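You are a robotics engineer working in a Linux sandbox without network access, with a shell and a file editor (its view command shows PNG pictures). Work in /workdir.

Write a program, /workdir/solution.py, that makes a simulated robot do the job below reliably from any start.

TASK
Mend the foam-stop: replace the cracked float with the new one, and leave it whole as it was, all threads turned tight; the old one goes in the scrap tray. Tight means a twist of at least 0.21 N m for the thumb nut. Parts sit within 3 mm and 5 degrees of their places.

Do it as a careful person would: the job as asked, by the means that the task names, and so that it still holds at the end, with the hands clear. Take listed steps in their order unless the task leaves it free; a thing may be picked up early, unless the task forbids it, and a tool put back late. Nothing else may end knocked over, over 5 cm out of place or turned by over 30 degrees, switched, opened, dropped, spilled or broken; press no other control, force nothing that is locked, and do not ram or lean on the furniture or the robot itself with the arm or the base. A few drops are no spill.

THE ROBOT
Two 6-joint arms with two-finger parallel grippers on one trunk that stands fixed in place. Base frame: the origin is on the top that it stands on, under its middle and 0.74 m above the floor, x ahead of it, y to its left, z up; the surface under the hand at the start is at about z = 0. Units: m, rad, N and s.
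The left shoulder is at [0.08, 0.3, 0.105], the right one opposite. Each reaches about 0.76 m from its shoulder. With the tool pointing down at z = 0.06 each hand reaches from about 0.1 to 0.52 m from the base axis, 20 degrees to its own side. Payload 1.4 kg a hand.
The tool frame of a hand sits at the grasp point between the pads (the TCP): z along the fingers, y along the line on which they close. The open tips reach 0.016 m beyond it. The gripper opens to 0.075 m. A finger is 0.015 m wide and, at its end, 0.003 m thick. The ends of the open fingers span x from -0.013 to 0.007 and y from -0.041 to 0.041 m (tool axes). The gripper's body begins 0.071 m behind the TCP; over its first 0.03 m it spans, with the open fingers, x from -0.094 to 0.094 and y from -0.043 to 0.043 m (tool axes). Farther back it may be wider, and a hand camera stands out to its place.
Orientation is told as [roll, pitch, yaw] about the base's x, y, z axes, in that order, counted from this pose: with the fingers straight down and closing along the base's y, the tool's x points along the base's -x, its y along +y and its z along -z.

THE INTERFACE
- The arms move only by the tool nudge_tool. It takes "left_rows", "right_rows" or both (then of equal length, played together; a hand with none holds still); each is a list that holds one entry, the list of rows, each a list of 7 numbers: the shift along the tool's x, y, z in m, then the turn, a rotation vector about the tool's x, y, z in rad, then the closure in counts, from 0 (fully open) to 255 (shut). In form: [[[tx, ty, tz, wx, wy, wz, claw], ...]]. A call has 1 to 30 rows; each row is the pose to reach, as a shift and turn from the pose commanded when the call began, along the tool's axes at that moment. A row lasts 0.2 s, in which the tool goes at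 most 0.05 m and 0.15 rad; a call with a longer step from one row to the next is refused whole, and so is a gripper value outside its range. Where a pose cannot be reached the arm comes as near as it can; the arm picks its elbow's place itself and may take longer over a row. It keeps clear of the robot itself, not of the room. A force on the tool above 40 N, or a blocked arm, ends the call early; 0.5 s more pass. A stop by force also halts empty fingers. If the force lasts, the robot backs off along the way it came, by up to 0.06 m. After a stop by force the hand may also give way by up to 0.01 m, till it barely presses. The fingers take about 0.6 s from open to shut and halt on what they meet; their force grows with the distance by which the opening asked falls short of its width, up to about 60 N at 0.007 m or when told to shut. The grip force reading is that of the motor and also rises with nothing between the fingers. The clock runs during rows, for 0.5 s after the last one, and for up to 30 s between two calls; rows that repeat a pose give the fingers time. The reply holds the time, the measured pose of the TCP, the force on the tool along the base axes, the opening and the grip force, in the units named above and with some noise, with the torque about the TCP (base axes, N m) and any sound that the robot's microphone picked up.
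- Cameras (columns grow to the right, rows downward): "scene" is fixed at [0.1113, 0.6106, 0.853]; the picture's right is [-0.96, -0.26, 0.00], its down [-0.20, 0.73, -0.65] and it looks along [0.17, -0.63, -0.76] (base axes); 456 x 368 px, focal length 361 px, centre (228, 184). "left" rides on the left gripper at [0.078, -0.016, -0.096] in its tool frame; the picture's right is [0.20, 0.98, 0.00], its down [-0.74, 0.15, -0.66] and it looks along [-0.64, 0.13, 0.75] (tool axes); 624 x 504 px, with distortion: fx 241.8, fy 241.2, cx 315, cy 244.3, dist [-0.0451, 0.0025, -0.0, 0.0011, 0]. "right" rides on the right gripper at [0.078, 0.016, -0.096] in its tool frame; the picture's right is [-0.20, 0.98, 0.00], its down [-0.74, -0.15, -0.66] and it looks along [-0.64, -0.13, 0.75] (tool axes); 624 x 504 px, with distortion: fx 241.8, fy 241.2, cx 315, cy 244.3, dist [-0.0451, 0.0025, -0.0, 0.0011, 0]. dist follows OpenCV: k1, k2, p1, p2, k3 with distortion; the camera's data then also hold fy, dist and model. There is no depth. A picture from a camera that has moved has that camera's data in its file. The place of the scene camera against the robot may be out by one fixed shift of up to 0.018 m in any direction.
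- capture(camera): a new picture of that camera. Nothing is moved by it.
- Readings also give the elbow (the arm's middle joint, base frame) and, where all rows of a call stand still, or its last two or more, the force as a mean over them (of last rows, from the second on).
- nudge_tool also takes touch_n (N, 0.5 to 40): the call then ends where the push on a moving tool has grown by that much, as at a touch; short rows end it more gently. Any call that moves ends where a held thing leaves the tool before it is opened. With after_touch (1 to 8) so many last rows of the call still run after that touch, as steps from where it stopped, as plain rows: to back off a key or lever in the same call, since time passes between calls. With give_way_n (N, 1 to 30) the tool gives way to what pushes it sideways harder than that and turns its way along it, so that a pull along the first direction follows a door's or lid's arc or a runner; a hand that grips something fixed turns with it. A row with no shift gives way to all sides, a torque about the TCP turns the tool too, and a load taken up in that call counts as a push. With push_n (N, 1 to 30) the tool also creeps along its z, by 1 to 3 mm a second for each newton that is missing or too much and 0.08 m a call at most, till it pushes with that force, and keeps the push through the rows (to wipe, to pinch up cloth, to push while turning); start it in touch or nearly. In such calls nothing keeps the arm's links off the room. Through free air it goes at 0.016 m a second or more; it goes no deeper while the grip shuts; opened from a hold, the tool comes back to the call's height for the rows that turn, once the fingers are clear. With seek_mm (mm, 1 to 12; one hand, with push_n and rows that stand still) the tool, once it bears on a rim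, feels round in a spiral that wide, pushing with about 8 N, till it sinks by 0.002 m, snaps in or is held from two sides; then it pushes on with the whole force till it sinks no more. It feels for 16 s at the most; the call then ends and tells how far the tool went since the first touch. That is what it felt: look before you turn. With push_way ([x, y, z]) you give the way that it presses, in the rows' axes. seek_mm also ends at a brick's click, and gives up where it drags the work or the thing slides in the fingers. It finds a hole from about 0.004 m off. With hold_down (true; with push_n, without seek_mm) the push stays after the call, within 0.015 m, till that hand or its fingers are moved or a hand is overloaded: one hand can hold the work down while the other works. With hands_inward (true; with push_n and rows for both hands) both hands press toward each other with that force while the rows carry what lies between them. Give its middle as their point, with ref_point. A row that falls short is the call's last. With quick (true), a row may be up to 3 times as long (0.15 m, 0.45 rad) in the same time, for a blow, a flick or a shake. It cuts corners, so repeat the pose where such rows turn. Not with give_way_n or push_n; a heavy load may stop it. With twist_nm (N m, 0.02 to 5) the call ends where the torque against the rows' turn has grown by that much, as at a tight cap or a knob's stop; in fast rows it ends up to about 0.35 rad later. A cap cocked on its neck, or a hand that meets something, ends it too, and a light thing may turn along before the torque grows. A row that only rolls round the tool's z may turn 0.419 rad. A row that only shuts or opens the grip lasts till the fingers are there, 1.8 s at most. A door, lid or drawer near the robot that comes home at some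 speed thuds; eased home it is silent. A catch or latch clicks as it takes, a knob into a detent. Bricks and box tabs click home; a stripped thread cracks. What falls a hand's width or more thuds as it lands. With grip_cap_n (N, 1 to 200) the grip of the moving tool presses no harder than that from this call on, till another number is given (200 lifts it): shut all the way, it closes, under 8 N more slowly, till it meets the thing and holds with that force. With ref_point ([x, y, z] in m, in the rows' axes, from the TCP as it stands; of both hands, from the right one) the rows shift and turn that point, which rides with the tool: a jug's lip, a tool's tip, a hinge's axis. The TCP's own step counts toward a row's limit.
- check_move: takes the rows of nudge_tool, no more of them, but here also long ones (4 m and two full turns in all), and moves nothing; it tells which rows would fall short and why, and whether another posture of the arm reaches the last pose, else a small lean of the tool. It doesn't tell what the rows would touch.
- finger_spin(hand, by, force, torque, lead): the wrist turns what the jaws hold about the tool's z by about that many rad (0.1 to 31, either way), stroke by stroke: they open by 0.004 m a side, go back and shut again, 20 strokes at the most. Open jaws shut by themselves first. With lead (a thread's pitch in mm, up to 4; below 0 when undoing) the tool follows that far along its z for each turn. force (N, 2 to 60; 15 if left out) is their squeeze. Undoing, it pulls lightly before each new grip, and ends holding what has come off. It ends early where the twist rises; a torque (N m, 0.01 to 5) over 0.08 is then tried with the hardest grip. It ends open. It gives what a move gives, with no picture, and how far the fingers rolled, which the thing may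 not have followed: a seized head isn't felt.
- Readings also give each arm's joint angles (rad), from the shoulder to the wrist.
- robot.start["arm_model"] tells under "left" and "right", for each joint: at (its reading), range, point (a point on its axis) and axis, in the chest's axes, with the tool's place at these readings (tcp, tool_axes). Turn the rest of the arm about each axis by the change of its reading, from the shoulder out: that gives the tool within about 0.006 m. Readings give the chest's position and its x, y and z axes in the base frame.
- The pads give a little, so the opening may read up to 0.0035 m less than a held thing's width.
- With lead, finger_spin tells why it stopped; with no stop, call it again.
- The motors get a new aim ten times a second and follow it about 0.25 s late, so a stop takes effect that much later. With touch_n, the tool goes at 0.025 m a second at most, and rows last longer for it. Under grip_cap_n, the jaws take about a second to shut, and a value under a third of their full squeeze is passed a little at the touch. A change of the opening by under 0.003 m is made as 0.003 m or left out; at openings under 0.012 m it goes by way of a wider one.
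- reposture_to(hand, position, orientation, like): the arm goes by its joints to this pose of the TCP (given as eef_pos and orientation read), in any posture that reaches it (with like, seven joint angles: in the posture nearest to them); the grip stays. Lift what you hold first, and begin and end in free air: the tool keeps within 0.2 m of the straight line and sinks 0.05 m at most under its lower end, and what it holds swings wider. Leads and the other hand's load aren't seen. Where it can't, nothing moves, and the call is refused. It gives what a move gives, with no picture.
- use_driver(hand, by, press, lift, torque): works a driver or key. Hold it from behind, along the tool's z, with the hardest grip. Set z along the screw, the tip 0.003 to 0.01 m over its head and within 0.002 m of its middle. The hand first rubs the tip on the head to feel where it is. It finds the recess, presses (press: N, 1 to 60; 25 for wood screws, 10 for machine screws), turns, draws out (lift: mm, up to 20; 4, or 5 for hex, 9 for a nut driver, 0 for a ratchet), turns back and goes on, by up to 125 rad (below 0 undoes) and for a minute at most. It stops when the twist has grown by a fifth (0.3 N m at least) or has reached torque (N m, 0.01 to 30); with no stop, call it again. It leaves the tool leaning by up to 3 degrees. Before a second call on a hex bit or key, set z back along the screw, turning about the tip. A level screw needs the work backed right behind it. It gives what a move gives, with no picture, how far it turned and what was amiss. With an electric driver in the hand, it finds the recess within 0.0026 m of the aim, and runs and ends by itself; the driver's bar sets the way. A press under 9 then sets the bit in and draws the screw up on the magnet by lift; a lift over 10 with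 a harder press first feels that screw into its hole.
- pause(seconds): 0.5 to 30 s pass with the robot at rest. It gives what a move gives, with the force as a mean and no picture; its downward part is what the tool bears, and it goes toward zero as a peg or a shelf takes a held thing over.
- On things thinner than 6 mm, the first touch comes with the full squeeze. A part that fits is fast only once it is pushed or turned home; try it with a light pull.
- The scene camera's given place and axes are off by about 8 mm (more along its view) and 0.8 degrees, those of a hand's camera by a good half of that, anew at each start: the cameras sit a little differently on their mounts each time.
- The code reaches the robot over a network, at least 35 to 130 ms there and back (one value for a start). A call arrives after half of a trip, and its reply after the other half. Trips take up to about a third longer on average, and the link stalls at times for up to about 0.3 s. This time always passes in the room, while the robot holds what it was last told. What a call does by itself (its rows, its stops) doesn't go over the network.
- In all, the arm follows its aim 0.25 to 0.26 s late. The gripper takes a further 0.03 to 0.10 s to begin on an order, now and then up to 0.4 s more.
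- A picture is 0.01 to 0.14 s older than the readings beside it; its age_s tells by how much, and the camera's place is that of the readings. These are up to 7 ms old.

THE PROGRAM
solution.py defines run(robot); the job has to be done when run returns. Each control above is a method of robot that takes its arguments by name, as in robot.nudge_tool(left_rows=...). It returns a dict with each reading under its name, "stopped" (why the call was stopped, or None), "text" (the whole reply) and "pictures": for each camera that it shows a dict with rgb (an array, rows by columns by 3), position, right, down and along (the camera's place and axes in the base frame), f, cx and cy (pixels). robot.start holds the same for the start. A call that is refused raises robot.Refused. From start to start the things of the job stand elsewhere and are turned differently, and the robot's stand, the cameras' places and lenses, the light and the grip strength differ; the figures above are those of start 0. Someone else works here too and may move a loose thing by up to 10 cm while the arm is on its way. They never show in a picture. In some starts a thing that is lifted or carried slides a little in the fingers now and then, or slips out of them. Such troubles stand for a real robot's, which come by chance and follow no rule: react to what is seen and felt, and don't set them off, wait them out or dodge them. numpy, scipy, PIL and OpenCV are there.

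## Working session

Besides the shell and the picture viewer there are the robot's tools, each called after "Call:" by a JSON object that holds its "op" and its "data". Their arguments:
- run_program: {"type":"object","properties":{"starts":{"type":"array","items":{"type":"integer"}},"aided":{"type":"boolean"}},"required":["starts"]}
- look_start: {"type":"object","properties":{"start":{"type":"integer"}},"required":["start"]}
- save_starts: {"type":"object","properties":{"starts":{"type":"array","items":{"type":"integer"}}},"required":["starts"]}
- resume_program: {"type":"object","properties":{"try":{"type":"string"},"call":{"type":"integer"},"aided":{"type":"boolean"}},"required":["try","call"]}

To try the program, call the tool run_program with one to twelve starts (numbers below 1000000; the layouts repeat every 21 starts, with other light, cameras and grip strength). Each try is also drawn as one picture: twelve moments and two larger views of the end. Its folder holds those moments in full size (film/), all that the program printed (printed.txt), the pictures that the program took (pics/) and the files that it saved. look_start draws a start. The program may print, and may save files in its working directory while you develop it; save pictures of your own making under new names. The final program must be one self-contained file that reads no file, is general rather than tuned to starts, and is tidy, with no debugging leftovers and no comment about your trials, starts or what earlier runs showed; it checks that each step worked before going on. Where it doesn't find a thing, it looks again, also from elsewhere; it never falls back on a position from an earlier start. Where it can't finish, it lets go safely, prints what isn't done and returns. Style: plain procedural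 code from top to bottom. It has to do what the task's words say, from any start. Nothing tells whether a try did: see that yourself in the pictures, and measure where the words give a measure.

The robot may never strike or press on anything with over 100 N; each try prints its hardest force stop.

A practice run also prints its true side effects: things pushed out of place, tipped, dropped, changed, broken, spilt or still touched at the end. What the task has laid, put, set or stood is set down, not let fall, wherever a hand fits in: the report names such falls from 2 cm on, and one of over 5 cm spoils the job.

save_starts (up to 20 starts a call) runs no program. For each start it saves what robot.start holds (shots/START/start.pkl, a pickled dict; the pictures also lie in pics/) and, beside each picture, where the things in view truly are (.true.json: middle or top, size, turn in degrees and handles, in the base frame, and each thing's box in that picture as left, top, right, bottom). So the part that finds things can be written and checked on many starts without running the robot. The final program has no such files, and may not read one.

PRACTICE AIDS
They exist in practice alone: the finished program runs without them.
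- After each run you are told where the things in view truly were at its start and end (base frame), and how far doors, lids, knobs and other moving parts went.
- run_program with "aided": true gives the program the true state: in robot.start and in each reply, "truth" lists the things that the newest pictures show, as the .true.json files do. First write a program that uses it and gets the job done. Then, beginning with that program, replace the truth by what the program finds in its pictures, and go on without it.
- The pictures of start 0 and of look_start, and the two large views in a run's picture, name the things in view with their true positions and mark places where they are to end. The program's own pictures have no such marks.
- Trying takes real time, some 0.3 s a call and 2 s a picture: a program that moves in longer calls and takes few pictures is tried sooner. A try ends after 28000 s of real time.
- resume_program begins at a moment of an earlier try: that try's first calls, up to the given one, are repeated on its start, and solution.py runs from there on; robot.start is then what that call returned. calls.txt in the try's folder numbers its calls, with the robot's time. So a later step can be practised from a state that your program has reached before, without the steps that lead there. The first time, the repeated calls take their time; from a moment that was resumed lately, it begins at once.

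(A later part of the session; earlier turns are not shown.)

```bash
cd /workdir/dev
cat > p1_geom.py <<'E'
import numpy as np
import cv2
from scipy.optimize import least_squares

JOINTS = [0, 1, 3, 4, 5, 6]
DOWN = np.diag([-1.0, 1.0, -1.0])
UP = np.array([0.0, 0.0, 1.0])
DEG = np.pi / 180


def rot(w):
    return cv2.Rodrigues(np.asarray(w, float).reshape(3, 1))[0]


def rotvec(R):
    v = np.array([R[2, 1] - R[1, 2], R[0, 2] - R[2, 0], R[1, 0] - R[0, 1]]) / 2
    s, c = np.linalg.norm(v), (np.trace(R) - 1) / 2
    if s < 1e-6:
        return v if c > 0 else cv2.Rodrigues(np.ascontiguousarray(R))[0].ravel()
    return v / s * np.arctan2(s, c)


def frame(p=(0, 0, 0), R=None):
    T = np.eye(4)
    T[:3, 3] = p
    if R is not None:
        T[:3, :3] = R
    return T


def inv(T):
    return frame(-T[:3, :3].T @ T[:3, 3], T[:3, :3].T)


def step(d):
    return frame(d[:3], rot(d[3:]))


def gap(A, B):
    """Shift and turn from pose A to pose B, along A's axes."""
    D = inv(A) @ B
    return np.r_[D[:3, 3], rotvec(D[:3, :3])]


def place(T, X):
    return np.asarray(X) @ T[:3, :3].T + T[:3, 3]


def unit(v):
    return v / np.linalg.norm(v)


def aim(p, heading, tilt, roll=0.0):
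    """Tool pose at p with the fingers leaning from straight down by tilt toward heading."""
    return frame(p, rot([0, 0, heading]) @ rot([0, -tilt, 0]) @ DOWN @ rot([0, 0, roll]))


def chain(model, chest, q):
    """Tool pose, joint points and joint axes for six joint angles."""
    T, points, axes = frame(chest), [], []
    for j, angle in zip(JOINTS, q):
        a, p = unit(np.array(model["axis"][j])), np.array(model["point"][j])
        points.append(place(T, p))
        axes.append(T[:3, :3] @ a)
        R = rot(a * (angle - model["at"][j]))
        T = T @ frame(p - R @ p, R)
    u, _, vt = np.linalg.svd(np.array(model["tool_axes"]).T)
    return T @ frame(model["tcp"], u @ vt), np.array(points), np.array(axes)


def read_pose(reply, hand):
    roll, pitch, yaw = reply[hand + "_orientation"]
    return frame(reply[hand + "_eef_pos"], rot([0, 0, yaw]) @ rot([0, pitch, 0]) @ rot([roll, 0, 0]) @ DOWN)


def camera_pose(pic):
    u, _, vt = np.linalg.svd(np.array([pic["right"], pic["down"], pic["along"]]).T)
    return frame(pic["position"], u @ vt)


def to_pixels(pic, P):
    """Pixels of points given in the camera's frame."""
    z = np.maximum(P[..., 2], 1e-3)
    x, y = P[..., 0] / z, P[..., 1] / z
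    k1, k2, p1, p2, k3 = pic.get("dist", np.zeros(5))
    r2 = np.minimum(x * x + y * y, 4.0)
    k = 1 + r2 * (k1 + r2 * (k2 + r2 * k3))
    u = x * k + 2 * p1 * x * y + p2 * (r2 + 2 * x * x)
    v = y * k + p1 * (r2 + 2 * y * y) + 2 * p2 * x * y
    return np.stack([pic["f"] * u + pic["cx"], pic.get("fy", pic["f"]) * v + pic["cy"]], -1)


def to_rays(pic, uv):
    K = np.array([[pic["f"], 0, pic["cx"]], [0, pic.get("fy", pic["f"]), pic["cy"]], [0, 0, 1.0]])
    xy = cv2.undistortPoints(np.array(uv, float).reshape(-1, 1, 2), K, np.array(pic.get("dist", np.zeros(5)), float))
    return np.c_[xy[:, 0], np.ones(len(xy))]


def lathe(*profile, n=48):
    """Corner points of a solid of revolution; the profile is (radius, height) in mm."""
    a = np.arange(n) * 2 * np.pi / n
    return np.concatenate([np.c_[r * np.cos(a), r * np.sin(a), np.full(n, z)] for r, z in profile]) / 1000


def box(x, y, z):
    return np.array([[a, b, c] for a in x for b in y for c in z]) / 1000
E
cat > g1.py <<'E'
from p1_geom import *
import pickle
np.set_printoptions(precision=1,suppress=True,linewidth=170)
start,log=pickle.load(open('../runs/003_start0/log.pkl','rb'))
L=[l for l in log if l[0]=='right']
from PIL import Image
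ims=[]
for i in [2,10,12]:
    pic=L[i][2]; C=camera_pose(pic)
    im=cv2.resize(pic['rgb'],None,fx=3,fy=3,interpolation=cv2.INTER_CUBIC)
    T=inv(C)@frame([.295,-.152,0])
    for S in [box([-50,50],[-65,65],[4]),lathe((30,4),(30,42)),lathe((28,132),(25,148)),lathe((16,168))]:
        for u in to_pixels(pic,place(T,S)): cv2.circle(im,tuple(int(v) for v in u*3+1),2,(0,255,0),-1)
    ims.append(im[0:960,600:1290])
Image.fromarray(np.hstack(ims)).save('/tmp/m.png')
E
python3 g1.py
```

```text
(no output)
```

View /tmp/m.png

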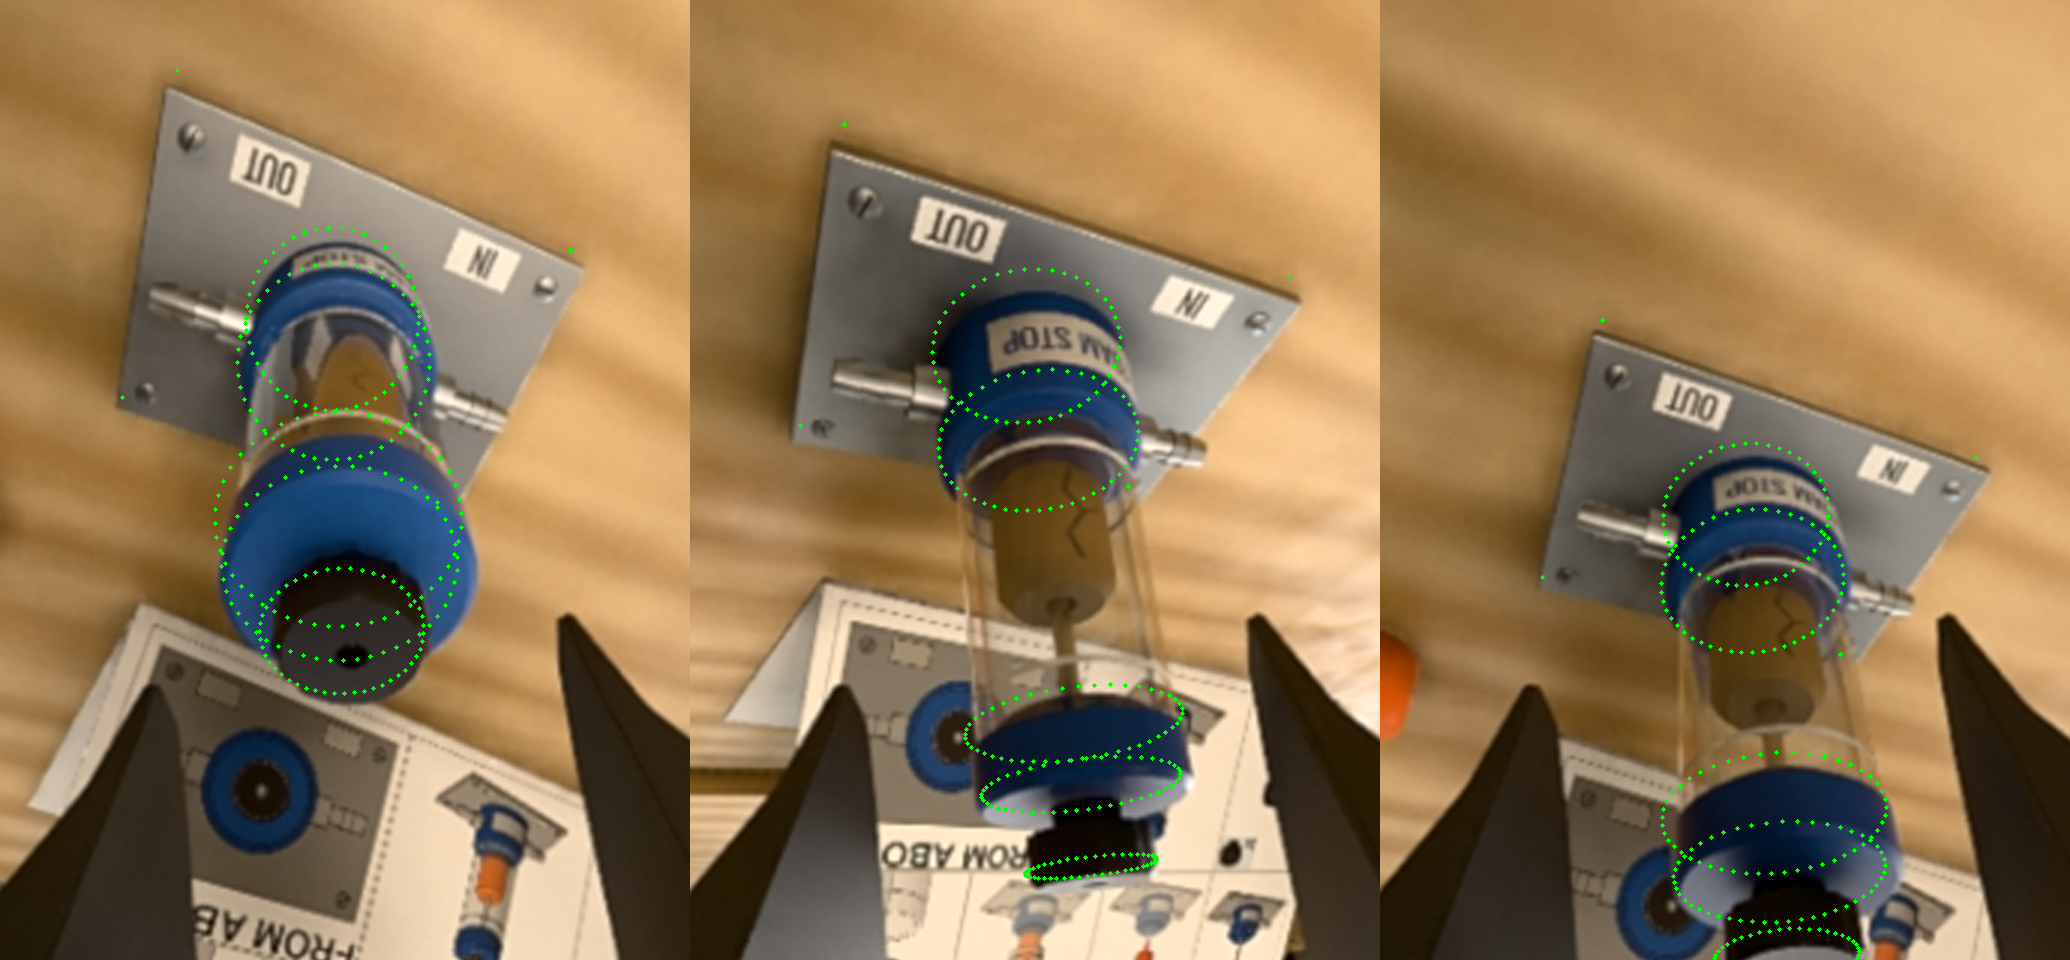

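```bash
cd /workdir/dev; cat > p2_vis.py <<'E'
from p1_geom import *
# ---- cut


def make_view(pic):
    """A picture with its colour maps; each map is high on one kind of surface."""
    rgb = pic["rgb"].astype(np.float32)
    soft = cv2.GaussianBlur(rgb, (0, 0), 0.8)
    r, g, b = soft[..., 0], soft[..., 1], soft[..., 2]
    cool = (b - r) / (b + r + 12)
    red = (r - g) / (r + g + 12)
    light = np.log(soft.max(2) + 12)
    maps = {
        "blue": np.clip((cool - 0.02) / 0.3, 0, 1),
        "steel": np.clip((cool + 0.5) / 0.4, 0, 1) * np.clip((0.3 - cool) / 0.1, 0, 1),
        "orange": np.clip((red - 0.22) / 0.16, 0, 1),
        "dark": np.clip((5.0 - light) / 1.0, 0, 1),
    }
    return {"pic": pic, "rgb": cv2.GaussianBlur(rgb, (0, 0), 0.6), "maps": maps}


def sample(image, uv):
    uv = uv.astype(np.float32)
    return cv2.remap(image, uv[..., 0], uv[..., 1], cv2.INTER_LINEAR, borderMode=cv2.BORDER_REPLICATE)


def outline(pic, T, X, spacing=2.5):
    """Points of a convex solid along its outline in the picture, their pixels and outward normals."""
    P = place(T, X)
    if P[:, 2].min() < 0.01:
        return np.zeros((0, 3)), np.zeros((0, 2)), np.zeros((0, 2))
    xy = P[:, :2] / P[:, 2:] * pic["f"]
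    a = cv2.convexHull(xy.astype(np.float32), returnPoints=False).ravel()
    b = np.roll(a, -1)
    length = np.linalg.norm(xy[b] - xy[a], axis=1) + 1e-9
    ends = np.cumsum(length)
    s = np.arange(0.5, ends[-1], max(spacing, ends[-1] / 400))
    k = np.searchsorted(ends, s)
    share = 1 - (ends[k] - s) / length[k]
    za, zb = P[a[k], 2], P[b[k], 2]
    share = share * za / (share * za + (1 - share) * zb)
    along = X[b[k]] - X[a[k]]
    points = X[a[k]] + along * share[:, None]
    uv = to_pixels(pic, place(T, points))
    t = to_pixels(pic, place(T, points + along * 0.01)) - uv
    normals = np.c_[t[:, 1], -t[:, 0]] / (np.linalg.norm(t, axis=1)[:, None] + 1e-12)
    return points, uv, normals


def paint(pic, T, X, mask, grow=0):
    """Marks the pixels that a convex solid covers."""
    P = place(T, X)
    P[:, 2] = np.maximum(P[:, 2], 0.011)
    uv = outline(pic, np.eye(4), P, 4)[1]
    if len(uv) > 2:
        poly = np.round(np.clip(uv, -3000, 3000) * 8).astype(np.int32)
        cv2.fillPoly(mask, [poly], 1, shift=3)
        if grow:
            cv2.polylines(mask, [poly], True, 1, 2 * grow + 1, shift=3)
    return mask


def visible_edges(view, T, shapes):
    """Outline points of the shapes; each shape is hidden by the later ones and by the view's cover."""
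    pic = view["pic"]
    h, w = pic["rgb"].shape[:2]
    hidden = view.get("hidden", np.zeros((h, w), np.uint8)).copy()
    found = []
    for X, colour in shapes[::-1]:
        if colour:
            points, uv, normals = outline(pic, T, X)
            ok = (uv[:, 0] > 4) & (uv[:, 0] < w - 5) & (uv[:, 1] > 4) & (uv[:, 1] < h - 5)
            ok[ok] = hidden[np.round(uv[ok, 1]).astype(int), np.round(uv[ok, 0]).astype(int)] == 0
            if ok.any():
                found.append((colour, points[ok], uv[ok], normals[ok]))
        paint(pic, T, X, hidden, 2)
    return found


def best_shift(view, T, shapes, reach):
    """The shift in pixels at which the outlines lie best on edges of their colours."""
    grid = np.arange(-reach, reach + 1, 2.0)
    shifts = np.stack(np.meshgrid(grid, grid), -1).reshape(-1, 1, 2)
    score = np.zeros(len(shifts))
    for colour, _, uv, n in visible_edges(view, T, shapes):
        m = view["maps"][colour]
        score += (sample(m, shifts + uv - 3 * n) - sample(m, shifts + uv + 3 * n)).mean(1) * np.sqrt(len(uv))
    return shifts[np.argmax(score), 0]


def find_edges(view, colour, uv, normals, reach):
    """For each point, the distance along its normal to the edge of that colour, and how clear it is."""
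    s = np.arange(-reach - 3, reach + 3.01, 0.5)
    line = uv[:, None] + s[None, :, None] * normals[:, None]
    rgb, m = sample(view["rgb"], line), sample(view["maps"][colour], line)
    slope = np.linalg.norm(rgb[:, 2:] - rgb[:, :-2], axis=2)
    before, here, after = slope[:, 4:-6], slope[:, 5:-5], slope[:, 6:-4]
    drop = np.clip(m[:, 2:-10] - m[:, 10:-2], 0, 1)
    s = s[6:-6]
    score = ((here >= before) & (here > after)) * drop * here / (here + 6) * np.exp(-0.7 * (s / reach) ** 2)
    i, k = np.arange(len(uv)), np.argmax(score, 1)
    a, b, c = before[i, k], here[i, k], after[i, k]
    return s[k] + 0.25 * np.clip((a - c) / (a - 2 * b + c - 1e-6), -1, 1), np.clip(score[i, k] / 0.3 - 0.2, 0, 1)


def fit_pose(view, shapes, guess, spread, search=0, start=None):
    """Fits the outlines of shapes to the picture. Poses are in the camera's frame, and spread is the
    doubt about the guess along its own axes (six deviations or a covariance)."""
    pic = view["pic"]
    spread = np.asarray(spread, float)
    prior = np.diag(spread ** -2.0) if spread.ndim == 1 else np.linalg.inv(spread)
    T = guess.copy() if start is None else start.copy()
    shift = best_shift(view, T, shapes, search) if search else None
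    result = {"T": T, "info": np.zeros((6, 6)), "pull": np.zeros(6), "share": 0.0, "count": 0}
    for reach in ([0] if search else []) + [7, 5, 4, 3, 2.5, 2.5]:
        edges = visible_edges(view, T, shapes)
        if sum(len(e[1]) for e in edges) < 12:
            return result
        X, uv, n = (np.concatenate([e[k] for e in edges]) for k in (1, 2, 3))
        if reach:
            offset, clear = np.concatenate([find_edges(view, e[0], e[2], e[3], reach) for e in edges], 1)
        else:
            offset, clear = n @ shift, np.full(len(n), 0.2)
        J = np.stack([((to_pixels(pic, place(T @ step(d), X)) - uv) * n).sum(1) for d in np.eye(6) * 1e-5], 1) / 1e-5
        d, home = np.zeros(6), gap(T, guess)
        for _ in range(5):
            miss = offset - J @ d
            w = clear / (1 + (miss / (0.15 * reach ** 1.5 if reach else 20)) ** 2) ** 1.5 / 1.0 ** 2
            info = J.T @ (J * w[:, None])
            d = np.linalg.solve(info + prior, J.T @ (w * offset) + prior @ home)
        T = T @ step(d)
    miss = offset - J @ d
    good = (np.abs(miss) < 1.0) & (clear > 0.2)
    result.update(T=T, info=info, pull=J.T @ (w * miss), share=good.mean(), count=int(good.sum()))
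    result["dbg"] = (uv + n * offset[:, None], good, miss, X)
    return result
E
cat > g2.py <<'E'
from p2_vis import *
import pickle,sys
from PIL import Image
np.set_printoptions(precision=2,suppress=True,linewidth=170)
PLATE=box([-50,50],[-65,65],[0,4]); BASE=lathe((30,4),(30,39),(27.5,42)); TUBE=lathe((26.5,42),(26.5,132)); COVER=lathe((28,132),(28,145),(25,148)); NUT=lathe((16,156),(16,168))
BARBS=box([-6,6],[-62,62],[16,30])
def fingers(op):
    o=op*500
    return [np.array([[x,s*(o+y),z] for x,y,z in [(-6,-1,17),(6,-1,17),(-6,4,17),(6,4,17),(-28,-1,-60),(28,-1,-60),(-28,28,-60),(28,28,-60)]])/1000 for s in (1,-1)]+[box([-35,35],[-60,60],[-110,-60])]
SH=[(PLATE,'steel'),(BARBS,None),(BASE,'blue'),(TUBE,None),(COVER,'blue'),(NUT,None)]
def draw(view,res,sc=2):
    im=cv2.resize(view['pic']['rgb'],None,fx=sc,fy=sc,interpolation=cv2.INTER_CUBIC)
    if 'hidden' in view:
        for c in cv2.findContours(view['hidden'],cv2.RETR_LIST,cv2.CHAIN_APPROX_NONE)[0]: cv2.polylines(im,[c*sc],True,(255,255,0),1)
    for r in res if isinstance(res,list) else [res]:
      if 'dbg' in r:
        for u,g in zip(*r['dbg'][:2]): cv2.circle(im,tuple(int(round(v)) for v in u*sc+(sc-1)/2),1,(0,255,0) if g else (255,0,255),-1)
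    return im
if __name__=='__main__':
  ims=[]
  for run in ['003_start0','003_start1','003_start10']:
    start,log=pickle.load(open(f'../runs/{run}/log.pkl','rb'))
    F=[t for t in start['truth'] if t['name']=='thumb nut'][0]['centre'][:2]
    out=[]
    for i,(h,r,pic) in enumerate(log[:-1]):
        v=make_view(pic); C=camera_pose(pic); v['hidden']=np.zeros(pic['rgb'].shape[:2],np.uint8)
        for X in fingers(r[h+'_opening']): paint(pic,inv(C)@read_pose(r,h),X,v['hidden'],3)
        res=fit_pose(v,SH,inv(C)@frame([*F,0]),[.015]*3+[.06]*3,search=30)
        out.append((res['share'].__round__(2),res['count']))
        if run=='003_start1' and i in (2,3,10,23,31,36): ims.append(draw(v,res)[:760,300:950])
    print(run,[(float(a),b) for a,b in out])
  Image.fromarray(np.vstack([np.hstack(ims[:3]),np.hstack(ims[3:])])).save('/tmp/m.png')
E
time python3 g2.py
```

```text
003_start0 [(0.73, 128), (0.59, 138), (0.59, 155), (0.66, 163), (0.67, 185), (0.77, 206), (0.64, 169), (0.71, 101), (0.57, 131), (0.61, 162), (0.54, 143), (0.68, 139), (0.66, 138), (0.55, 148), (0.5, 154), (0.53, 110), (0.62, 129), (0.68, 114), (0.8, 101), (0.55, 133), (0.58, 137), (0.68, 164), (0.55, 123), (0.7, 168), (0.87, 205), (0.87, 142), (0.7, 170), (0.57, 134), (0.0, 0), (0.86, 169), (0.78, 130), (0.64, 154), (1.0, 105), (0.94, 63), (0.69, 138), (0.45, 125), (0.68, 149), (0.66, 137), (0.58, 161), (0.52, 133), (0.75, 208), (0.73, 204), (0.62, 171), (0.74, 123)]
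003_start1 [(0.82, 108), (0.63, 153), (0.66, 179), (0.51, 131), (0.75, 204), (0.78, 195), (0.66, 176), (0.84, 129), (0.66, 160), (0.64, 161), (0.58, 155), (0.72, 158), (0.72, 152), (0.59, 158), (0.38, 112), (0.6, 139), (0.67, 141), (0.7, 119), (0.52, 77), (0.53, 138), (0.66, 160), (0.73, 176), (0.57, 127), (0.69, 193), (0.86, 178), (0.81, 120), (0.7, 202), (0.66, 161), (0.0, 0), (0.79, 174), (0.76, 115), (0.66, 158), (0.95, 98), (1.0, 86), (0.63, 133), (0.56, 159), (0.63, 130), (0.66, 130), (0.6, 160), (0.57, 148), (0.78, 200), (0.78, 204), (0.57, 150), (0.75, 114)]
003_start10 [(0.69, 31), (0.55, 130), (0.62, 161), (0.55, 143), (0.68, 188), (0.63, 167), (0.57, 147), (0.69, 108), (0.56, 126), (0.51, 140), (0.4, 112), (0.68, 149), (0.55, 123), (0.54, 150), (0.49, 144), (0.45, 91), (0.57, 115), (0.66, 107), (0.7, 88), (0.56, 132), (0.54, 122), (0.71, 170), (0.32, 97), (0.73, 163), (0.8, 208), (0.77, 131), (0.73, 166), (0.55, 126), (0.0, 0), (0.81, 211), (0.82, 118), (0.69, 165), (0.88, 114), (1.0, 102), (0.67, 157), (0.66, 190), (0.69, 137), (0.69, 131), (0.65, 163), (0.58, 150), (0.7, 183), (0.75, 188), (0.67, 172), (0.82, 111)]
real	0m9.332s
user	0m9.040s
sys	0m0.428s
```

View /tmp/m.png

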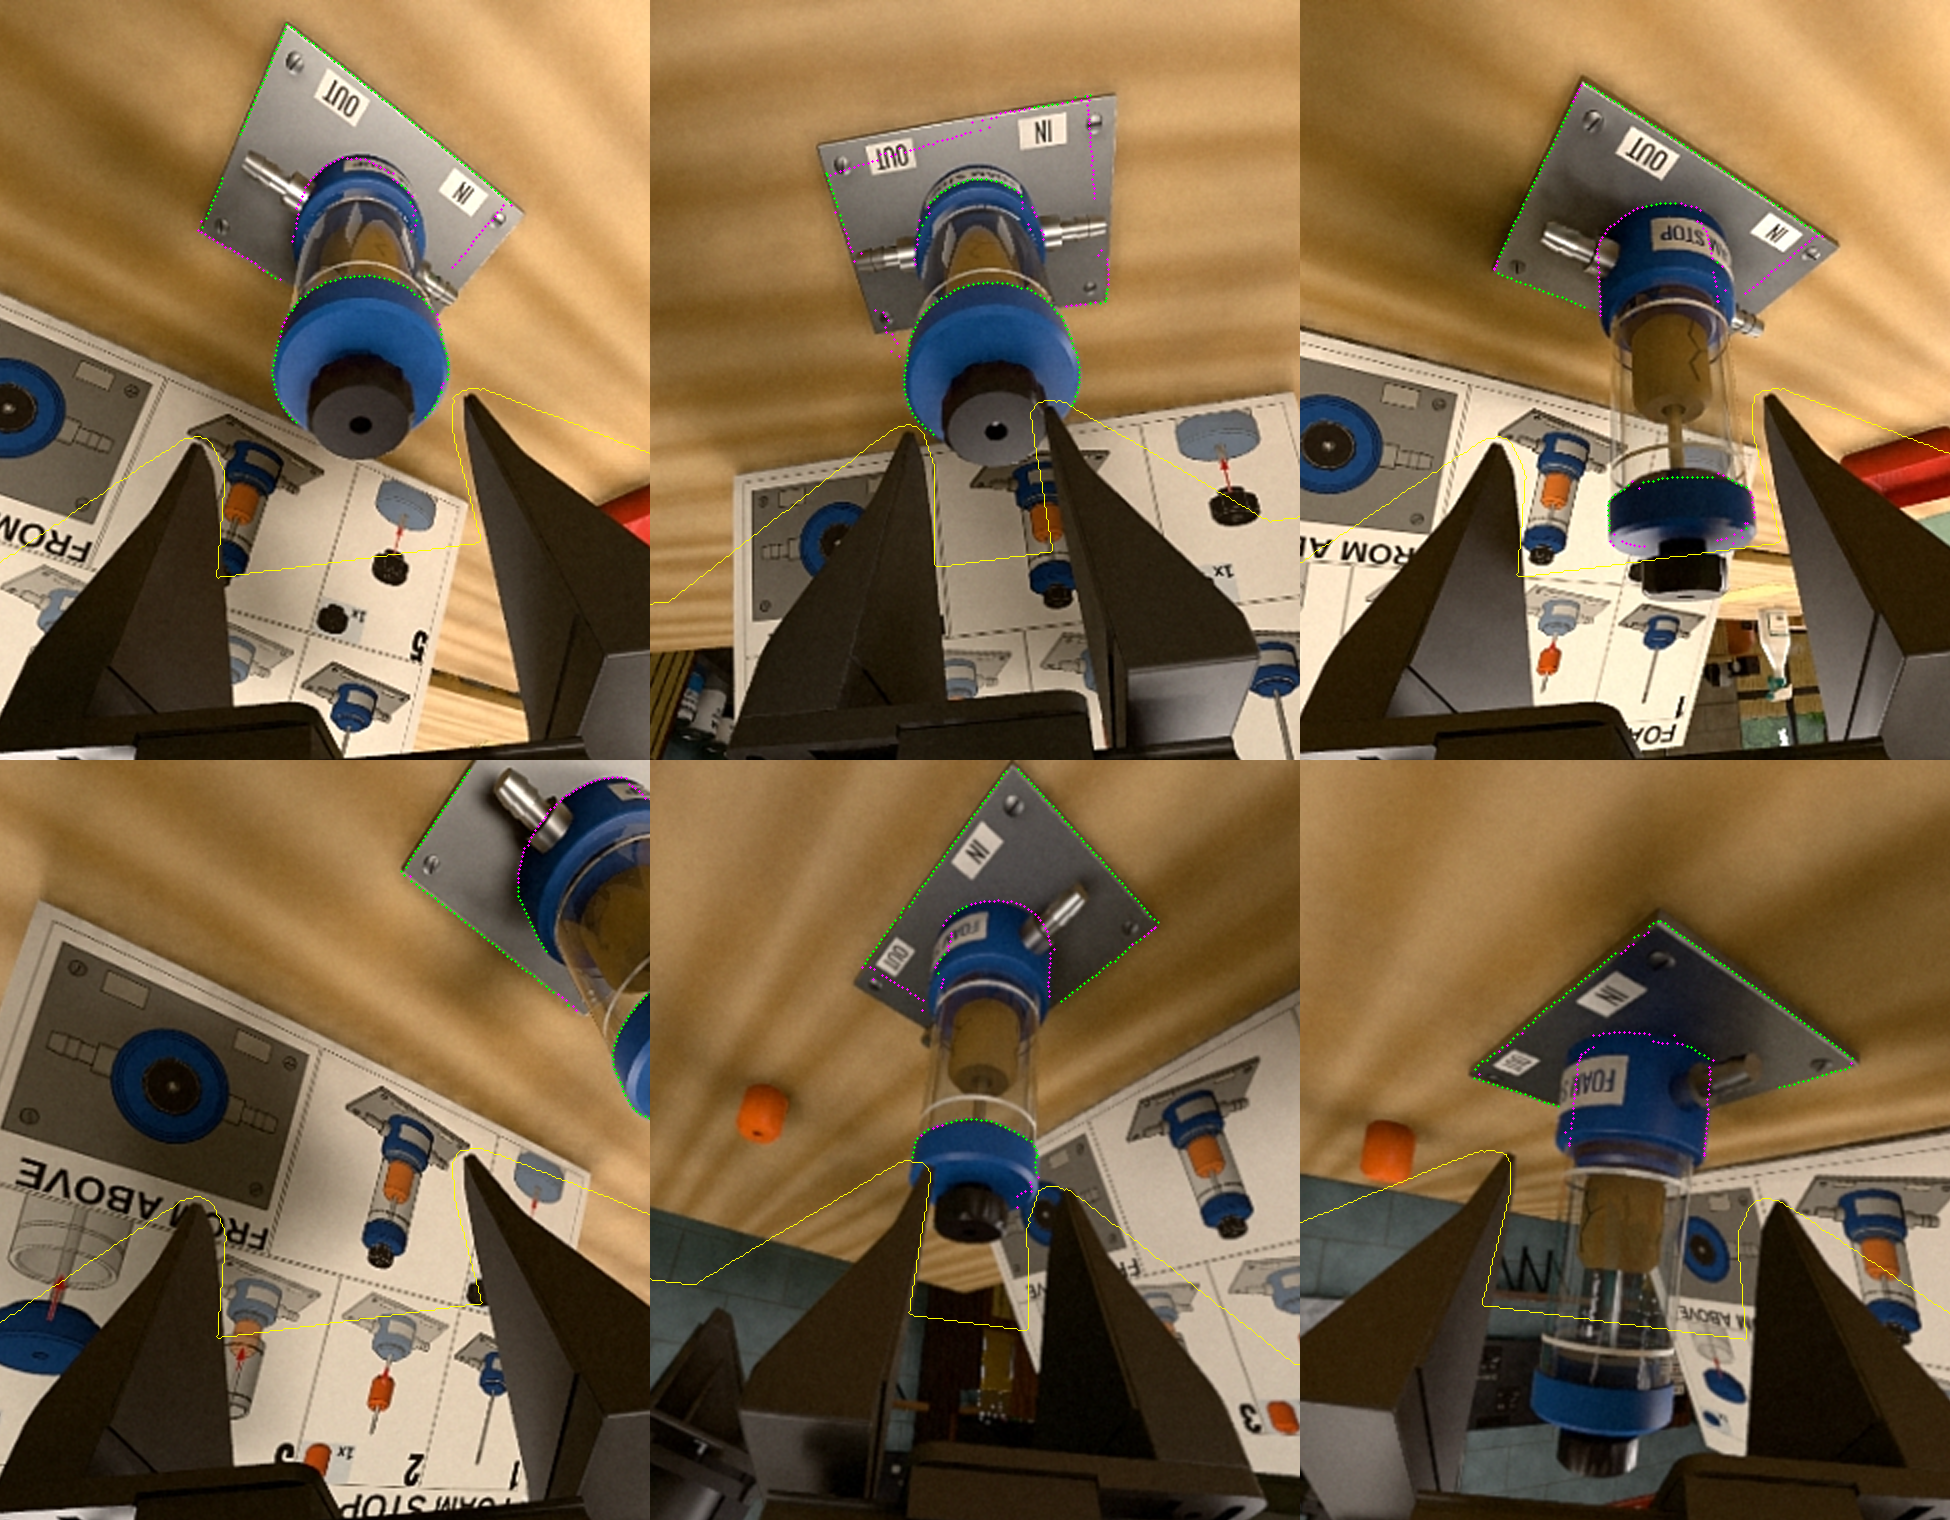

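```bash
cd /workdir/dev; cat > g3.py <<'E'
from g2 import *
names=['px','py','pt','rb','zb','rc','zc0','zc1','rc2','bias','ox']
g=np.array([50,70,4,31,39,28,132,145,25,0,0.])
def shapes(g):
    px,py,pt,rb,zb,rc,zc0,zc1,rc2,_,ox=g
    return [(box([-px+ox,px+ox],[-py,py],[0,pt]),'steel'),(BARBS,None),(lathe((rb,pt),(rb,zb),(rb-2.5,42)),'blue'),(TUBE,None),(lathe((rc,zc0),(rc,zc1),(rc2,148)),'blue'),(NUT,None)]
V=[]
for run in ['003_start0','003_start1','003_start10']:
    start,log=pickle.load(open(f'../runs/{run}/log.pkl','rb'))
    F=[t for t in start['truth'] if t['name']=='thumb nut'][0]['centre'][:2]
    for i,(h,r,pic) in enumerate(log[:-1]):
        v=make_view(pic); C=camera_pose(pic); v['hidden']=np.zeros(pic['rgb'].shape[:2],np.uint8)
        for X in fingers(r[h+'_opening']): paint(pic,inv(C)@read_pose(r,h),X,v['hidden'],3)
        v.update(G=inv(C)@frame([*F,0]),run=run,h=h,r=r,i=i,F=F,am=start['arm_model']); V.append(v)
for it in range(4):
    SH=shapes(g); H=np.eye(len(g))*1.0; b=np.zeros(len(g)); sh=[]
    for v in V:
        res=fit_pose(v,SH,v['G'],[.015]*3+[.06]*3,search=30); v['res']=res; sh.append(res['share'])
        if res['count']<120: continue
        T=res['T']; pic=v['pic']; rows=[]
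        hidden=v['hidden'].copy()
        ed=visible_edges(v,T,SH)
        if len(ed)<3: continue
        for (colour,X,uv,n),k in zip(ed,[4,2,0]):
            off,cl=find_edges(v,colour,uv,n,4)
            Jp=np.stack([((to_pixels(pic,place(T@step(d),X))-uv)*n).sum(1) for d in np.eye(6)*1e-5],1)/1e-5
            a=to_rays(pic,uv)[:,:2]; t=to_rays(pic,uv+np.c_[-n[:,1],n[:,0]])[:,:2]-a; nn=np.c_[t[:,1],-t[:,0]]; nn/=np.linalg.norm(nn,axis=1)[:,None]
            def sup(g):
                P=place(T,shapes(g)[k][0]); return (nn@(P[:,:2]/P[:,2:]).T).max(1)*pic['f']+g[9]
            s0=sup(g); Jg=np.stack([sup(g+d)-s0 for d in np.eye(len(g))*0.05],1)/0.05
            rows.append(np.c_[Jp,Jg,off-g[9],cl/(1+((off-g[9])/0.8)**2)**1.5])
        A=np.vstack(rows); J=A[:,:-2]; w=A[:,-1]; Hh=J.T@(J*w[:,None]); bb=J.T@(w*A[:,-2]); Hi=np.linalg.inv(Hh[:6,:6]+np.eye(6)*1e3)
        H+=Hh[6:,6:]-Hh[6:,:6]@Hi@Hh[:6,6:]; b+=bb[6:]-Hh[6:,:6]@Hi@bb[:6]
    H[1,1]+=1e5
    g=g+np.linalg.solve(H,b); print(np.mean(sh).round(3),dict(zip(names,g.round(2).tolist())))
pickle.dump([{k:x for k,x in v.items() if k not in('rgb','maps','hidden')} for v in V],open('/tmp/V.pkl','wb'))
print(np.array(sh))
E
time python3 g3.py
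```

```text
0.776 {'px': 49.88, 'py': 70.0, 'pt': 3.11, 'rb': 30.84, 'zb': 38.91, 'rc': 27.89, 'zc0': 131.77, 'zc1': 145.36, 'rc2': 25.0, 'bias': 0.46, 'ox': 0.01}
0.797 {'px': 49.83, 'py': 70.0, 'pt': 2.53, 'rb': 30.83, 'zb': 38.65, 'rc': 27.86, 'zc0': 131.51, 'zc1': 145.42, 'rc2': 24.99, 'bias': 0.61, 'ox': 0.04}
0.809 {'px': 49.81, 'py': 70.0, 'pt': 2.18, 'rb': 30.83, 'zb': 38.5, 'rc': 27.84, 'zc0': 131.3, 'zc1': 145.42, 'rc2': 24.89, 'bias': 0.63, 'ox': 0.06}
0.811 {'px': 49.8, 'py': 70.0, 'pt': 1.97, 'rb': 30.84, 'zb': 38.44, 'rc': 27.83, 'zc0': 131.1, 'zc1': 145.31, 'rc2': 24.72, 'bias': 0.61, 'ox': 0.07}
[0.9  0.83 0.85 0.89 0.86 0.89 0.85 0.86 0.83 0.88 0.82 0.87 0.89 0.8  0.64 0.67 0.88 0.91 0.92 0.82 0.82 0.82 0.81 0.87 0.8  0.88 0.86 0.82 0.   0.81 0.81 0.82 1.
 0.97 0.85 0.75 0.7  0.75 0.83 0.9  0.76 0.79 0.82 0.79 0.81 0.84 0.87 0.86 0.91 0.92 0.86 0.9  0.88 0.89 0.86 0.88 0.9  0.86 0.72 0.83 0.91 0.96 0.82 0.92 0.86 0.85
 0.89 0.84 0.83 0.84 0.84 0.87 0.   0.83 0.7  0.83 0.95 0.98 0.79 0.77 0.81 0.8  0.85 0.89 0.82 0.81 0.82 0.72 0.69 0.75 0.82 0.76 0.85 0.83 0.8  0.84 0.76 0.8  0.78
 0.86 0.79 0.76 0.68 0.66 0.8  0.89 0.79 0.87 0.77 0.83 0.76 0.85 0.79 0.82 0.85 0.74 0.   0.78 0.81 0.83 0.93 1.   0.81 0.73 0.74 0.84 0.79 0.88 0.77 0.78 0.82 0.89]
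real	0m22.439s
user	0m21.192s
sys	0m1.763s
```

```bash
cd /workdir/dev; cat > g4.py <<'E'
from g2 import *
import p2_vis
CHEST=[0,0,.105]
def tau(P,A,tcp):
    ms=[(1,(P[1]+P[2])/2,1.4),(2,(P[2]+P[3])/2,1.0),(3,P[4],0.4),(4,P[5],0.3),(5,P[5]*0.7+0.3*tcp,0.7)]
    return np.array([sum(np.cross(c-P[j],[0,0,-9.8*m])@A[j] for k,c,m in ms if k>=j) for j in range(6)])
def bend(P,A,dq):
    T=np.eye(4)
    for p,a,d in zip(P,A,dq):
        R=rot(a*d); T=T@frame(p-R@p,R)
    return T
V=pickle.load(open('/tmp/V.pkl','rb'))
for v in V:
    v.update(make_view(v['pic'])); pic=v['pic']; C=camera_pose(pic); v['hidden']=np.zeros(pic['rgb'].shape[:2],np.uint8)
    for X in fingers(v['r'][v['h']+'_opening']): paint(pic,inv(C)@read_pose(v['r'],v['h']),X,v['hidden'],3)
    v['q']=np.array(v['r'][v['h']+'_joint angles'])[JOINTS]; T,P,A=chain(v['am'][v['h']],CHEST,v['q']); v.update(P=P,A=A,tau=tau(P,A,T[:3,3]),C=C,tool=read_pose(v['r'],v['h']))
    v['T0']=v['res']['T']
fe=p2_vis.find_edges
def trial(SH,bias,show=False):
  def f2(view,colour,uv,n,reach):
    o,c=fe(view,colour,uv,n,reach); return o-bias[colour],c
  p2_vis.find_edges=f2
  for v in V: v['res']=fit_pose(v,SH,v['G'],[.015]*3+[.06]*3,start=v['T0'])
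  tot=[]
  for run in ['003_start0','003_start1','003_start10']:
    W=[v for v in V if v['run']==run and v['res']['count']>100]
    for v in W:
        res=v['res']; cov=np.linalg.inv(res['info']+np.eye(6)*1e2); v['M']=res['T']@step(cov@res['pull'])
        O=v['C']@v['M']; J=np.array([gap(O,bend(v['P'],v['A'],d)@O) for d in np.eye(6)*1e-4]).T/1e-4
        N=J@np.diag((np.array([.13,.04,.04,.04,.04,.04])*DEG)**2)@J.T+np.diag([1.5e-4]*3+[.001]*3)**2
        v['W']=np.linalg.inv(np.linalg.cholesky(cov*2+N))
    def f(x,full=False):
        O=frame([W[0]['F'][0]+x[0],W[0]['F'][1]+x[1],0],rot([0,0,x[2]])); r=[]; E=[]
        for v in W:
            y=x[3:18] if v['h']=='right' else x[18:33]
            dq=y[:6].copy(); dq[1:4]+=y[12:15]*v['tau'][1:4]
            C=bend(v['P'],v['A'],dq)@v['tool']@frame(y[6:9])@inv(v['tool'])@v['C']@frame(R=rot(y[9:12]))
            e=gap(v['M'],inv(C)@O); r.append(v['W']@e); E.append(np.r_[place(step(e),[0,0,.15])-[0,0,.15],e[3:]])
        if full: return np.array(r),np.array(E)
        sg=np.r_[np.array([.5,.7,.7,2,2,2])*DEG,[.0035]*3,[.5*DEG]*3,np.array([.1,.2,.5])*DEG]
        return np.r_[np.ravel(r),x[:2]/.0004,x[2]/.003,x[3:18]/sg,x[18:]/sg]
    s=least_squares(f,np.zeros(33),loss='soft_l1',x_scale=0.01); r,E=f(s.x,True); x=s.x
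    tot.append(s.cost)
    if show:
        print(run,len(W),'chi',r.std(0),'mm',E[:,:3].std(0)*1000,'deg',E[:,3:].std(0)/DEG,'F',x[:3]*1000)
        for y in (x[3:18],x[18:]): print('   dq',y[:6]/DEG,'cam',y[6:9]*1000,y[9:12]/DEG,'flex',y[12:]/DEG)
  return np.round(tot),np.mean([v['res']['share'] for v in V]).round(3)
def mk(z0,z1,zc0=132):
    return [(box([-50,50],[-70,70],[z0,z1]),'steel'),(BARBS,None),(lathe((31,z1),(31,39),(28.5,42)),'blue'),(TUBE,None),(lathe((28,zc0),(28,145.5),(25.5,148)),'blue'),(NUT,None)]
if __name__=='__main__':
  print(trial(mk(0,4),{'blue':.5,'steel':.5},True))
  for z0,z1,bb,bs in [(0,4,.5,0),(0,4,0,0),(2,4,.5,.5),(0,3,.5,.5),(0,3,.5,0.2),(0,2,.5,.5),(3.9,4,.5,.5)]:
    print(z0,z1,bb,bs,trial(mk(z0,z1),{'blue':bb,'steel':bs}))
E
time python3 g4.py
```

```text
003_start0 42 chi [1.61 1.23 0.97 1.9  2.24 1.5 ] mm [2.09 1.82 0.89] deg [0.5  0.61 0.78] F [  0.27   0.22 -15.58]
   dq [-0.13  0.11  0.04 -0.41 -0.35  0.75] cam [ 5.25 -0.03 -6.78] [-0.61 -0.23 -0.09] flex [ 0.02  0.18 -0.3 ]
   dq [ 0.05 -2.55  1.51 -1.97 -2.21 -2.52] cam [ 3.84  3.01 -0.25] [-0.69  0.21  0.14] flex [ 0.12  0.15 -0.57]
003_start1 41 chi [1.43 1.81 1.9  1.52 2.47 1.55] mm [2.24 1.88 1.76] deg [0.61 0.69 0.39] F [ -2.1   -0.48 -21.99]
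   dq [ 1.05  0.66  0.22  0.8   3.   -1.57] cam [ 2.12 -0.46 -8.72] [-0.6  -0.07 -0.12] flex [-0.01  0.14 -0.06]
   dq [ 0.6  -0.68  0.6  -0.44  0.63 -2.25] cam [ 3.07 -4.86 -7.52] [-0.82 -0.06  0.24] flex [ 0.06  0.12 -0.36]
003_start10 41 chi [1.85 1.07 1.72 1.5  2.12 1.19] mm [2.39 1.47 1.28] deg [0.47 0.62 0.35] F [ 0.97  4.09 -3.25]
   dq [-0.03 -0.05 -0.5  -0.46 -1.71  1.45] cam [ 0.54  2.15 -9.29] [ 0.13 -0.09 -0.06] flex [ 0.05  0.17 -0.02]
   dq [-0.3  -2.31  1.1   0.26 -0.02  1.48] cam [ 6.07  2.27 -3.98] [-0.39  0.03 -0.21] flex [ 0.13  0.2  -0.35]
(array([193., 225., 188.]), np.float64(0.794))
0 4 0.5 0 (array([153., 187., 151.]), np.float64(0.809))
0 4 0 0 (array([158., 192., 148.]), np.float64(0.783))
2 4 0.5 0.5 (array([157., 206., 154.]), np.float64(0.819))
0 3 0.5 0.5 (array([164., 193., 165.]), np.float64(0.82))
0 3 0.5 0.2 (array([141., 173., 147.]), np.float64(0.816))
0 2 0.5 0.5 (array([141., 173., 147.]), np.float64(0.821))
3.9 4 0.5 0.5 (array([139., 205., 147.]), np.float64(0.799))
real	1m41.297s
user	1m39.713s
sys	0m1.229s
```

```bash
cd /workdir/dev; cat > g5.py <<'E'
from g4 import *
names=['px','py','p0','pt','rb','zb','rc','zc0','zc1','rc2','bblue','bsteel','ox','oy','f','ztop']
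g=np.array([50,70,0,3,31,39,28,132,145.5,25.5,.5,.2,0,0,0,148.]); g0=g.copy()
def shapes(g):
    px,py,p0,pt,rb,zb,rc,zc0,zc1,rc2,_,_,ox,oy,_,zt=g
    return [(box([-px+ox,px+ox],[-py+oy,py+oy],[p0,pt]),'steel'),(BARBS,None),(lathe((rb,pt),(rb,zb),(rb-2.5,42)),'blue'),(TUBE,None),(lathe((rc,zc0),(rc,zc1),(rc2,zt)),'blue'),(NUT,None)]
runs=['003_start0','003_start1','003_start10']; G=len(g); X0=np.zeros(99)
def pred(v,x):
    O=frame([v['F'][0]+x[0],v['F'][1]+x[1],0],rot([0,0,x[2]])); y=x[3:18] if v['h']=='right' else x[18:33]
    dq=y[:6].copy(); dq[1:4]+=y[12:15]*v['tau'][1:4]
    return inv(bend(v['P'],v['A'],dq)@v['tool']@frame(y[6:9])@inv(v['tool'])@v['C']@frame(R=rot(y[9:12])))@O
sg=np.r_[np.array([.5,.7,.7,2,2,2])*DEG,[.0035]*3,[.5*DEG]*3,np.array([.1,.2,.5])*DEG]; sg=np.tile(np.r_[.0004,.0004,.003,sg,sg],3)
sgg=np.array([2,2,.01,2,2,2,2,2,2,2,1,1,2,2,float(sys.argv[1]),.3])
for it in range(7):
    SH=shapes(g); H=np.diag(np.r_[sg,sgg]**-2.); b=-np.r_[X0/sg**2,(g-g0)/sgg**2]; E=[];cost=0
    for v in V:
        if v['res']['count']<100: continue
        ri=runs.index(v['run']); x=X0[33*ri:33*ri+33]; Tp=pred(v,x); T=v.get('Tk',v['T0']); pic=v['pic']; rows=[]
        ed=visible_edges(v,T,SH)
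        if len(ed)<3: continue
        for (colour,X,uv,n),k in zip(ed,[4,2,0]):
            off,cl=find_edges(v,colour,uv,n,4 if it<3 else 3)
            Jp=np.stack([((to_pixels(pic,place(T@step(d),X))-uv)*n).sum(1) for d in np.eye(6)*1e-5],1)/1e-5
            a=to_rays(pic,uv)[:,:2]; t=to_rays(pic,uv+np.c_[-n[:,1],n[:,0]])[:,:2]-a; nn=np.c_[t[:,1],-t[:,0]]; nn/=np.linalg.norm(nn,axis=1)[:,None]
            ex=lambda g:g[10+(k==0)]+g[14]*((uv-[pic['cx'],pic['cy']])*n).sum(1)/100
            def sup(g):
                P=place(T,shapes(g)[k][0]); return (nn@(P[:,:2]/P[:,2:]).T).max(1)*pic['f']+ex(g)
            s0=sup(g); Jg=np.stack([sup(g+d)-s0 for d in np.eye(G)*0.05],1)/0.05; off=off-ex(g)
            rows.append(np.c_[Jp,Jg,off,cl/(1+(off/(1.5 if it<3 else .7))**2)**1.5])
        A=np.vstack(rows); J=A[:,:-2]; w=A[:,-1]; Hh=J.T@(J*w[:,None]); bb=J.T@(w*A[:,-2])
        O=v['C']@T; Jq=np.array([gap(O,bend(v['P'],v['A'],d)@O) for d in np.eye(6)*1e-4]).T/1e-4
        Ni=np.linalg.inv(Jq@np.diag((np.array([.13,.04,.04,.04,.04,.04])*DEG)**2)@Jq.T+np.diag([1e-4]*3+[.0005]*3)**2)
        e=gap(T,Tp); Jx=np.zeros((6,99+G)); Jx[:,33*ri:33*ri+33]=np.array([gap(T,pred(v,x+d))-e for d in np.eye(33)*1e-5]).T/1e-5
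        Hpp=Hh[:6,:6]+Ni; Hpx=-Ni@Jx; Hpx[:,99:]+=Hh[:6,6:]; bp=bb[:6]+Ni@e
        Hxx=Jx.T@Ni@Jx; Hxx[99:,99:]+=Hh[6:,6:]; bx=-Jx.T@Ni@e; bx[99:]+=bb[6:]
        Hi=np.linalg.inv(Hpp); H+=Hxx-Hpx.T@Hi@Hpx; b+=bx-Hpx.T@Hi@bp; v['sol']=(T,Hi,Hpx,bp); E.append(np.r_[place(step(e),[0,0,.15])-[0,0,.15],e[3:]]); v['good']=np.mean(np.abs(A[:,-2])<1)
    d=np.linalg.solve(H,b); X0+=d[:99]; g+=d[99:]
    for v in V:
        if 'sol' in v: T,Hi,Hpx,bp=v.pop('sol'); v['Tk']=T@step(Hi@(bp-Hpx@d))
    E=np.array(E); print(it,np.mean([v['good'] for v in V if 'good' in v]).round(3),E[:,:3].std(0)*1000,E[:,3:].std(0)/DEG)
print(dict(zip(names,g.round(2).tolist())))
for ri in range(3):
    x=X0[33*ri:33*ri+33]; print(x[:3]*1000)
    for y in (x[3:18],x[18:]): print('   dq',y[:6]/DEG,'cam',y[6:9]*1000,y[9:12]/DEG,'flex',y[12:]/DEG)
ims=[]
for v in V:
    if v['run']=='003_start1' and v['i'] in (2,10,31):
        im=cv2.resize(v['pic']['rgb'],None,fx=4,fy=4,interpolation=cv2.INTER_CUBIC)
        for _,_,uv,_ in visible_edges(v,v['Tk'],shapes(g)):
            for u in uv: cv2.circle(im,tuple(int(round(a)) for a in u*4+1.5),1,(0,255,0),-1)
        ims.append(im[:1100,980:1660])
Image.fromarray(np.hstack(ims)).save('/tmp/m.png')
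E
(python3 g5.py 2 > /tmp/o1 &) ; sleep 1; time python3 g5.py 0.001; sleep 5; cat /tmp/o1
```

```text
0 0.787 [3.85 6.01 3.97] [2.1  1.1  1.64]
1 0.856 [0.89 0.58 0.62] [0.08 0.1  0.14]
2 0.86 [0.83 0.56 0.54] [0.08 0.09 0.13]
3 0.866 [0.84 0.56 0.54] [0.07 0.09 0.13]
4 0.856 [0.83 0.55 0.49] [0.07 0.08 0.13]
5 0.85 [0.83 0.55 0.48] [0.06 0.08 0.13]
6 0.848 [0.83 0.55 0.47] [0.06 0.08 0.13]
{'px': 50.63, 'py': 70.95, 'p0': 0.0, 'pt': 0.45, 'rb': 31.76, 'zb': 37.42, 'rc': 28.4, 'zc0': 129.86, 'zc1': 144.24, 'rc2': 25.59, 'bblue': -0.53, 'bsteel': -0.25, 'ox': -0.19, 'oy': 0.58, 'f': 0.0, 'ztop': 146.9}
[ 0.34  0.11 -6.46]
   dq [-0.12  0.37  0.62 -0.2  -0.29  0.4 ] cam [ 3.59 -0.38 -1.98] [-0.3  -0.08  0.02] flex [-0.05  0.01  0.07]
   dq [-0.09 -1.47  0.58 -1.76 -2.31 -2.07] cam [ 1.54  2.63 -0.86] [-0.18  0.32  0.31] flex [ 0.12  0.13 -0.13]
[ -2.24  -0.75 -14.71]
   dq [ 0.99  0.86  0.04  1.09  3.07 -1.76] cam [ 0.97 -0.16 -4.36] [-0.42  0.14 -0.05] flex [-0.06  0.13  0.07]
   dq [ 0.51 -0.55 -0.47 -0.12  0.59 -1.89] cam [ 0.14 -4.51 -6.05] [-0.11 -0.11  0.33] flex [0.14 0.16 0.06]
[ 1.19  2.08 -3.43]
   dq [-0.46 -0.24  0.49 -0.32 -1.72  1.24] cam [-0.92  1.53 -5.43] [0.32 0.01 0.02] flex [ 0.05 -0.01  0.25]
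   dq [-0.35 -1.3   0.08  0.36 -0.09  1.52] cam [ 3.25  2.48 -5.35] [ 0.02 -0.02 -0.28] flex [ 0.17  0.2  -0.08]
0 0.787 [3.85 6.01 3.97] [2.1  1.1  1.64]
1 0.856 [0.82 0.56 0.59] [0.08 0.09 0.13]
2 0.857 [0.74 0.54 0.51] [0.08 0.08 0.12]
3 0.863 [0.74 0.54 0.5 ] [0.08 0.08 0.12]
4 0.851 [0.73 0.53 0.45] [0.07 0.07 0.12]
5 0.846 [0.72 0.53 0.44] [0.06 0.07 0.12]
6 0.843 [0.72 0.53 0.43] [0.06 0.07 0.12]
{'px': 50.67, 'py': 70.88, 'p0': 0.0, 'pt': 0.56, 'rb': 32.06, 'zb': 37.63, 'rc': 28.64, 'zc0': 129.65, 'zc1': 144.12, 'rc2': 25.66, 'bblue': -0.98, 'bsteel': -0.47, 'ox': -0.18, 'oy': 0.59, 'f': 1.24, 'ztop': 146.9}
[ 0.29  0.12 -7.  ]
   dq [-0.12  0.53  0.19  0.13 -0.31  0.44] cam [ 4.28 -0.13 -2.06] [-0.1  -0.11 -0.01] flex [-0.05  0.02  0.14]
   dq [-0.12 -1.36  0.17 -1.58 -2.36 -2.13] cam [ 2.02  2.45 -1.96] [0.08 0.31 0.31] flex [0.12 0.14 0.  ]
[ -2.32  -0.7  -14.92]
   dq [ 1.02  1.01 -0.28  1.34  3.05 -1.74] cam [ 1.58 -0.09 -4.63] [-0.2   0.14 -0.06] flex [-0.06  0.14  0.14]
   dq [ 0.5  -0.28 -0.89  0.12  0.57 -1.91] cam [ 0.77 -4.76 -7.65] [ 0.08 -0.11  0.33] flex [0.14 0.17 0.11]
[ 1.04  2.11 -3.78]
   dq [-0.47 -0.14  0.44 -0.18 -1.74  1.26] cam [-0.38  1.81 -6.35] [ 0.53 -0.01 -0.01] flex [ 0.04 -0.02  0.26]
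   dq [-0.42 -0.93 -0.28  0.57 -0.17  1.45] cam [ 4.1   1.99 -7.32] [ 0.21 -0.05 -0.28] flex [ 0.16  0.2  -0.07]
real	0m16.921s
user	0m15.499s
sys	0m1.399s
```

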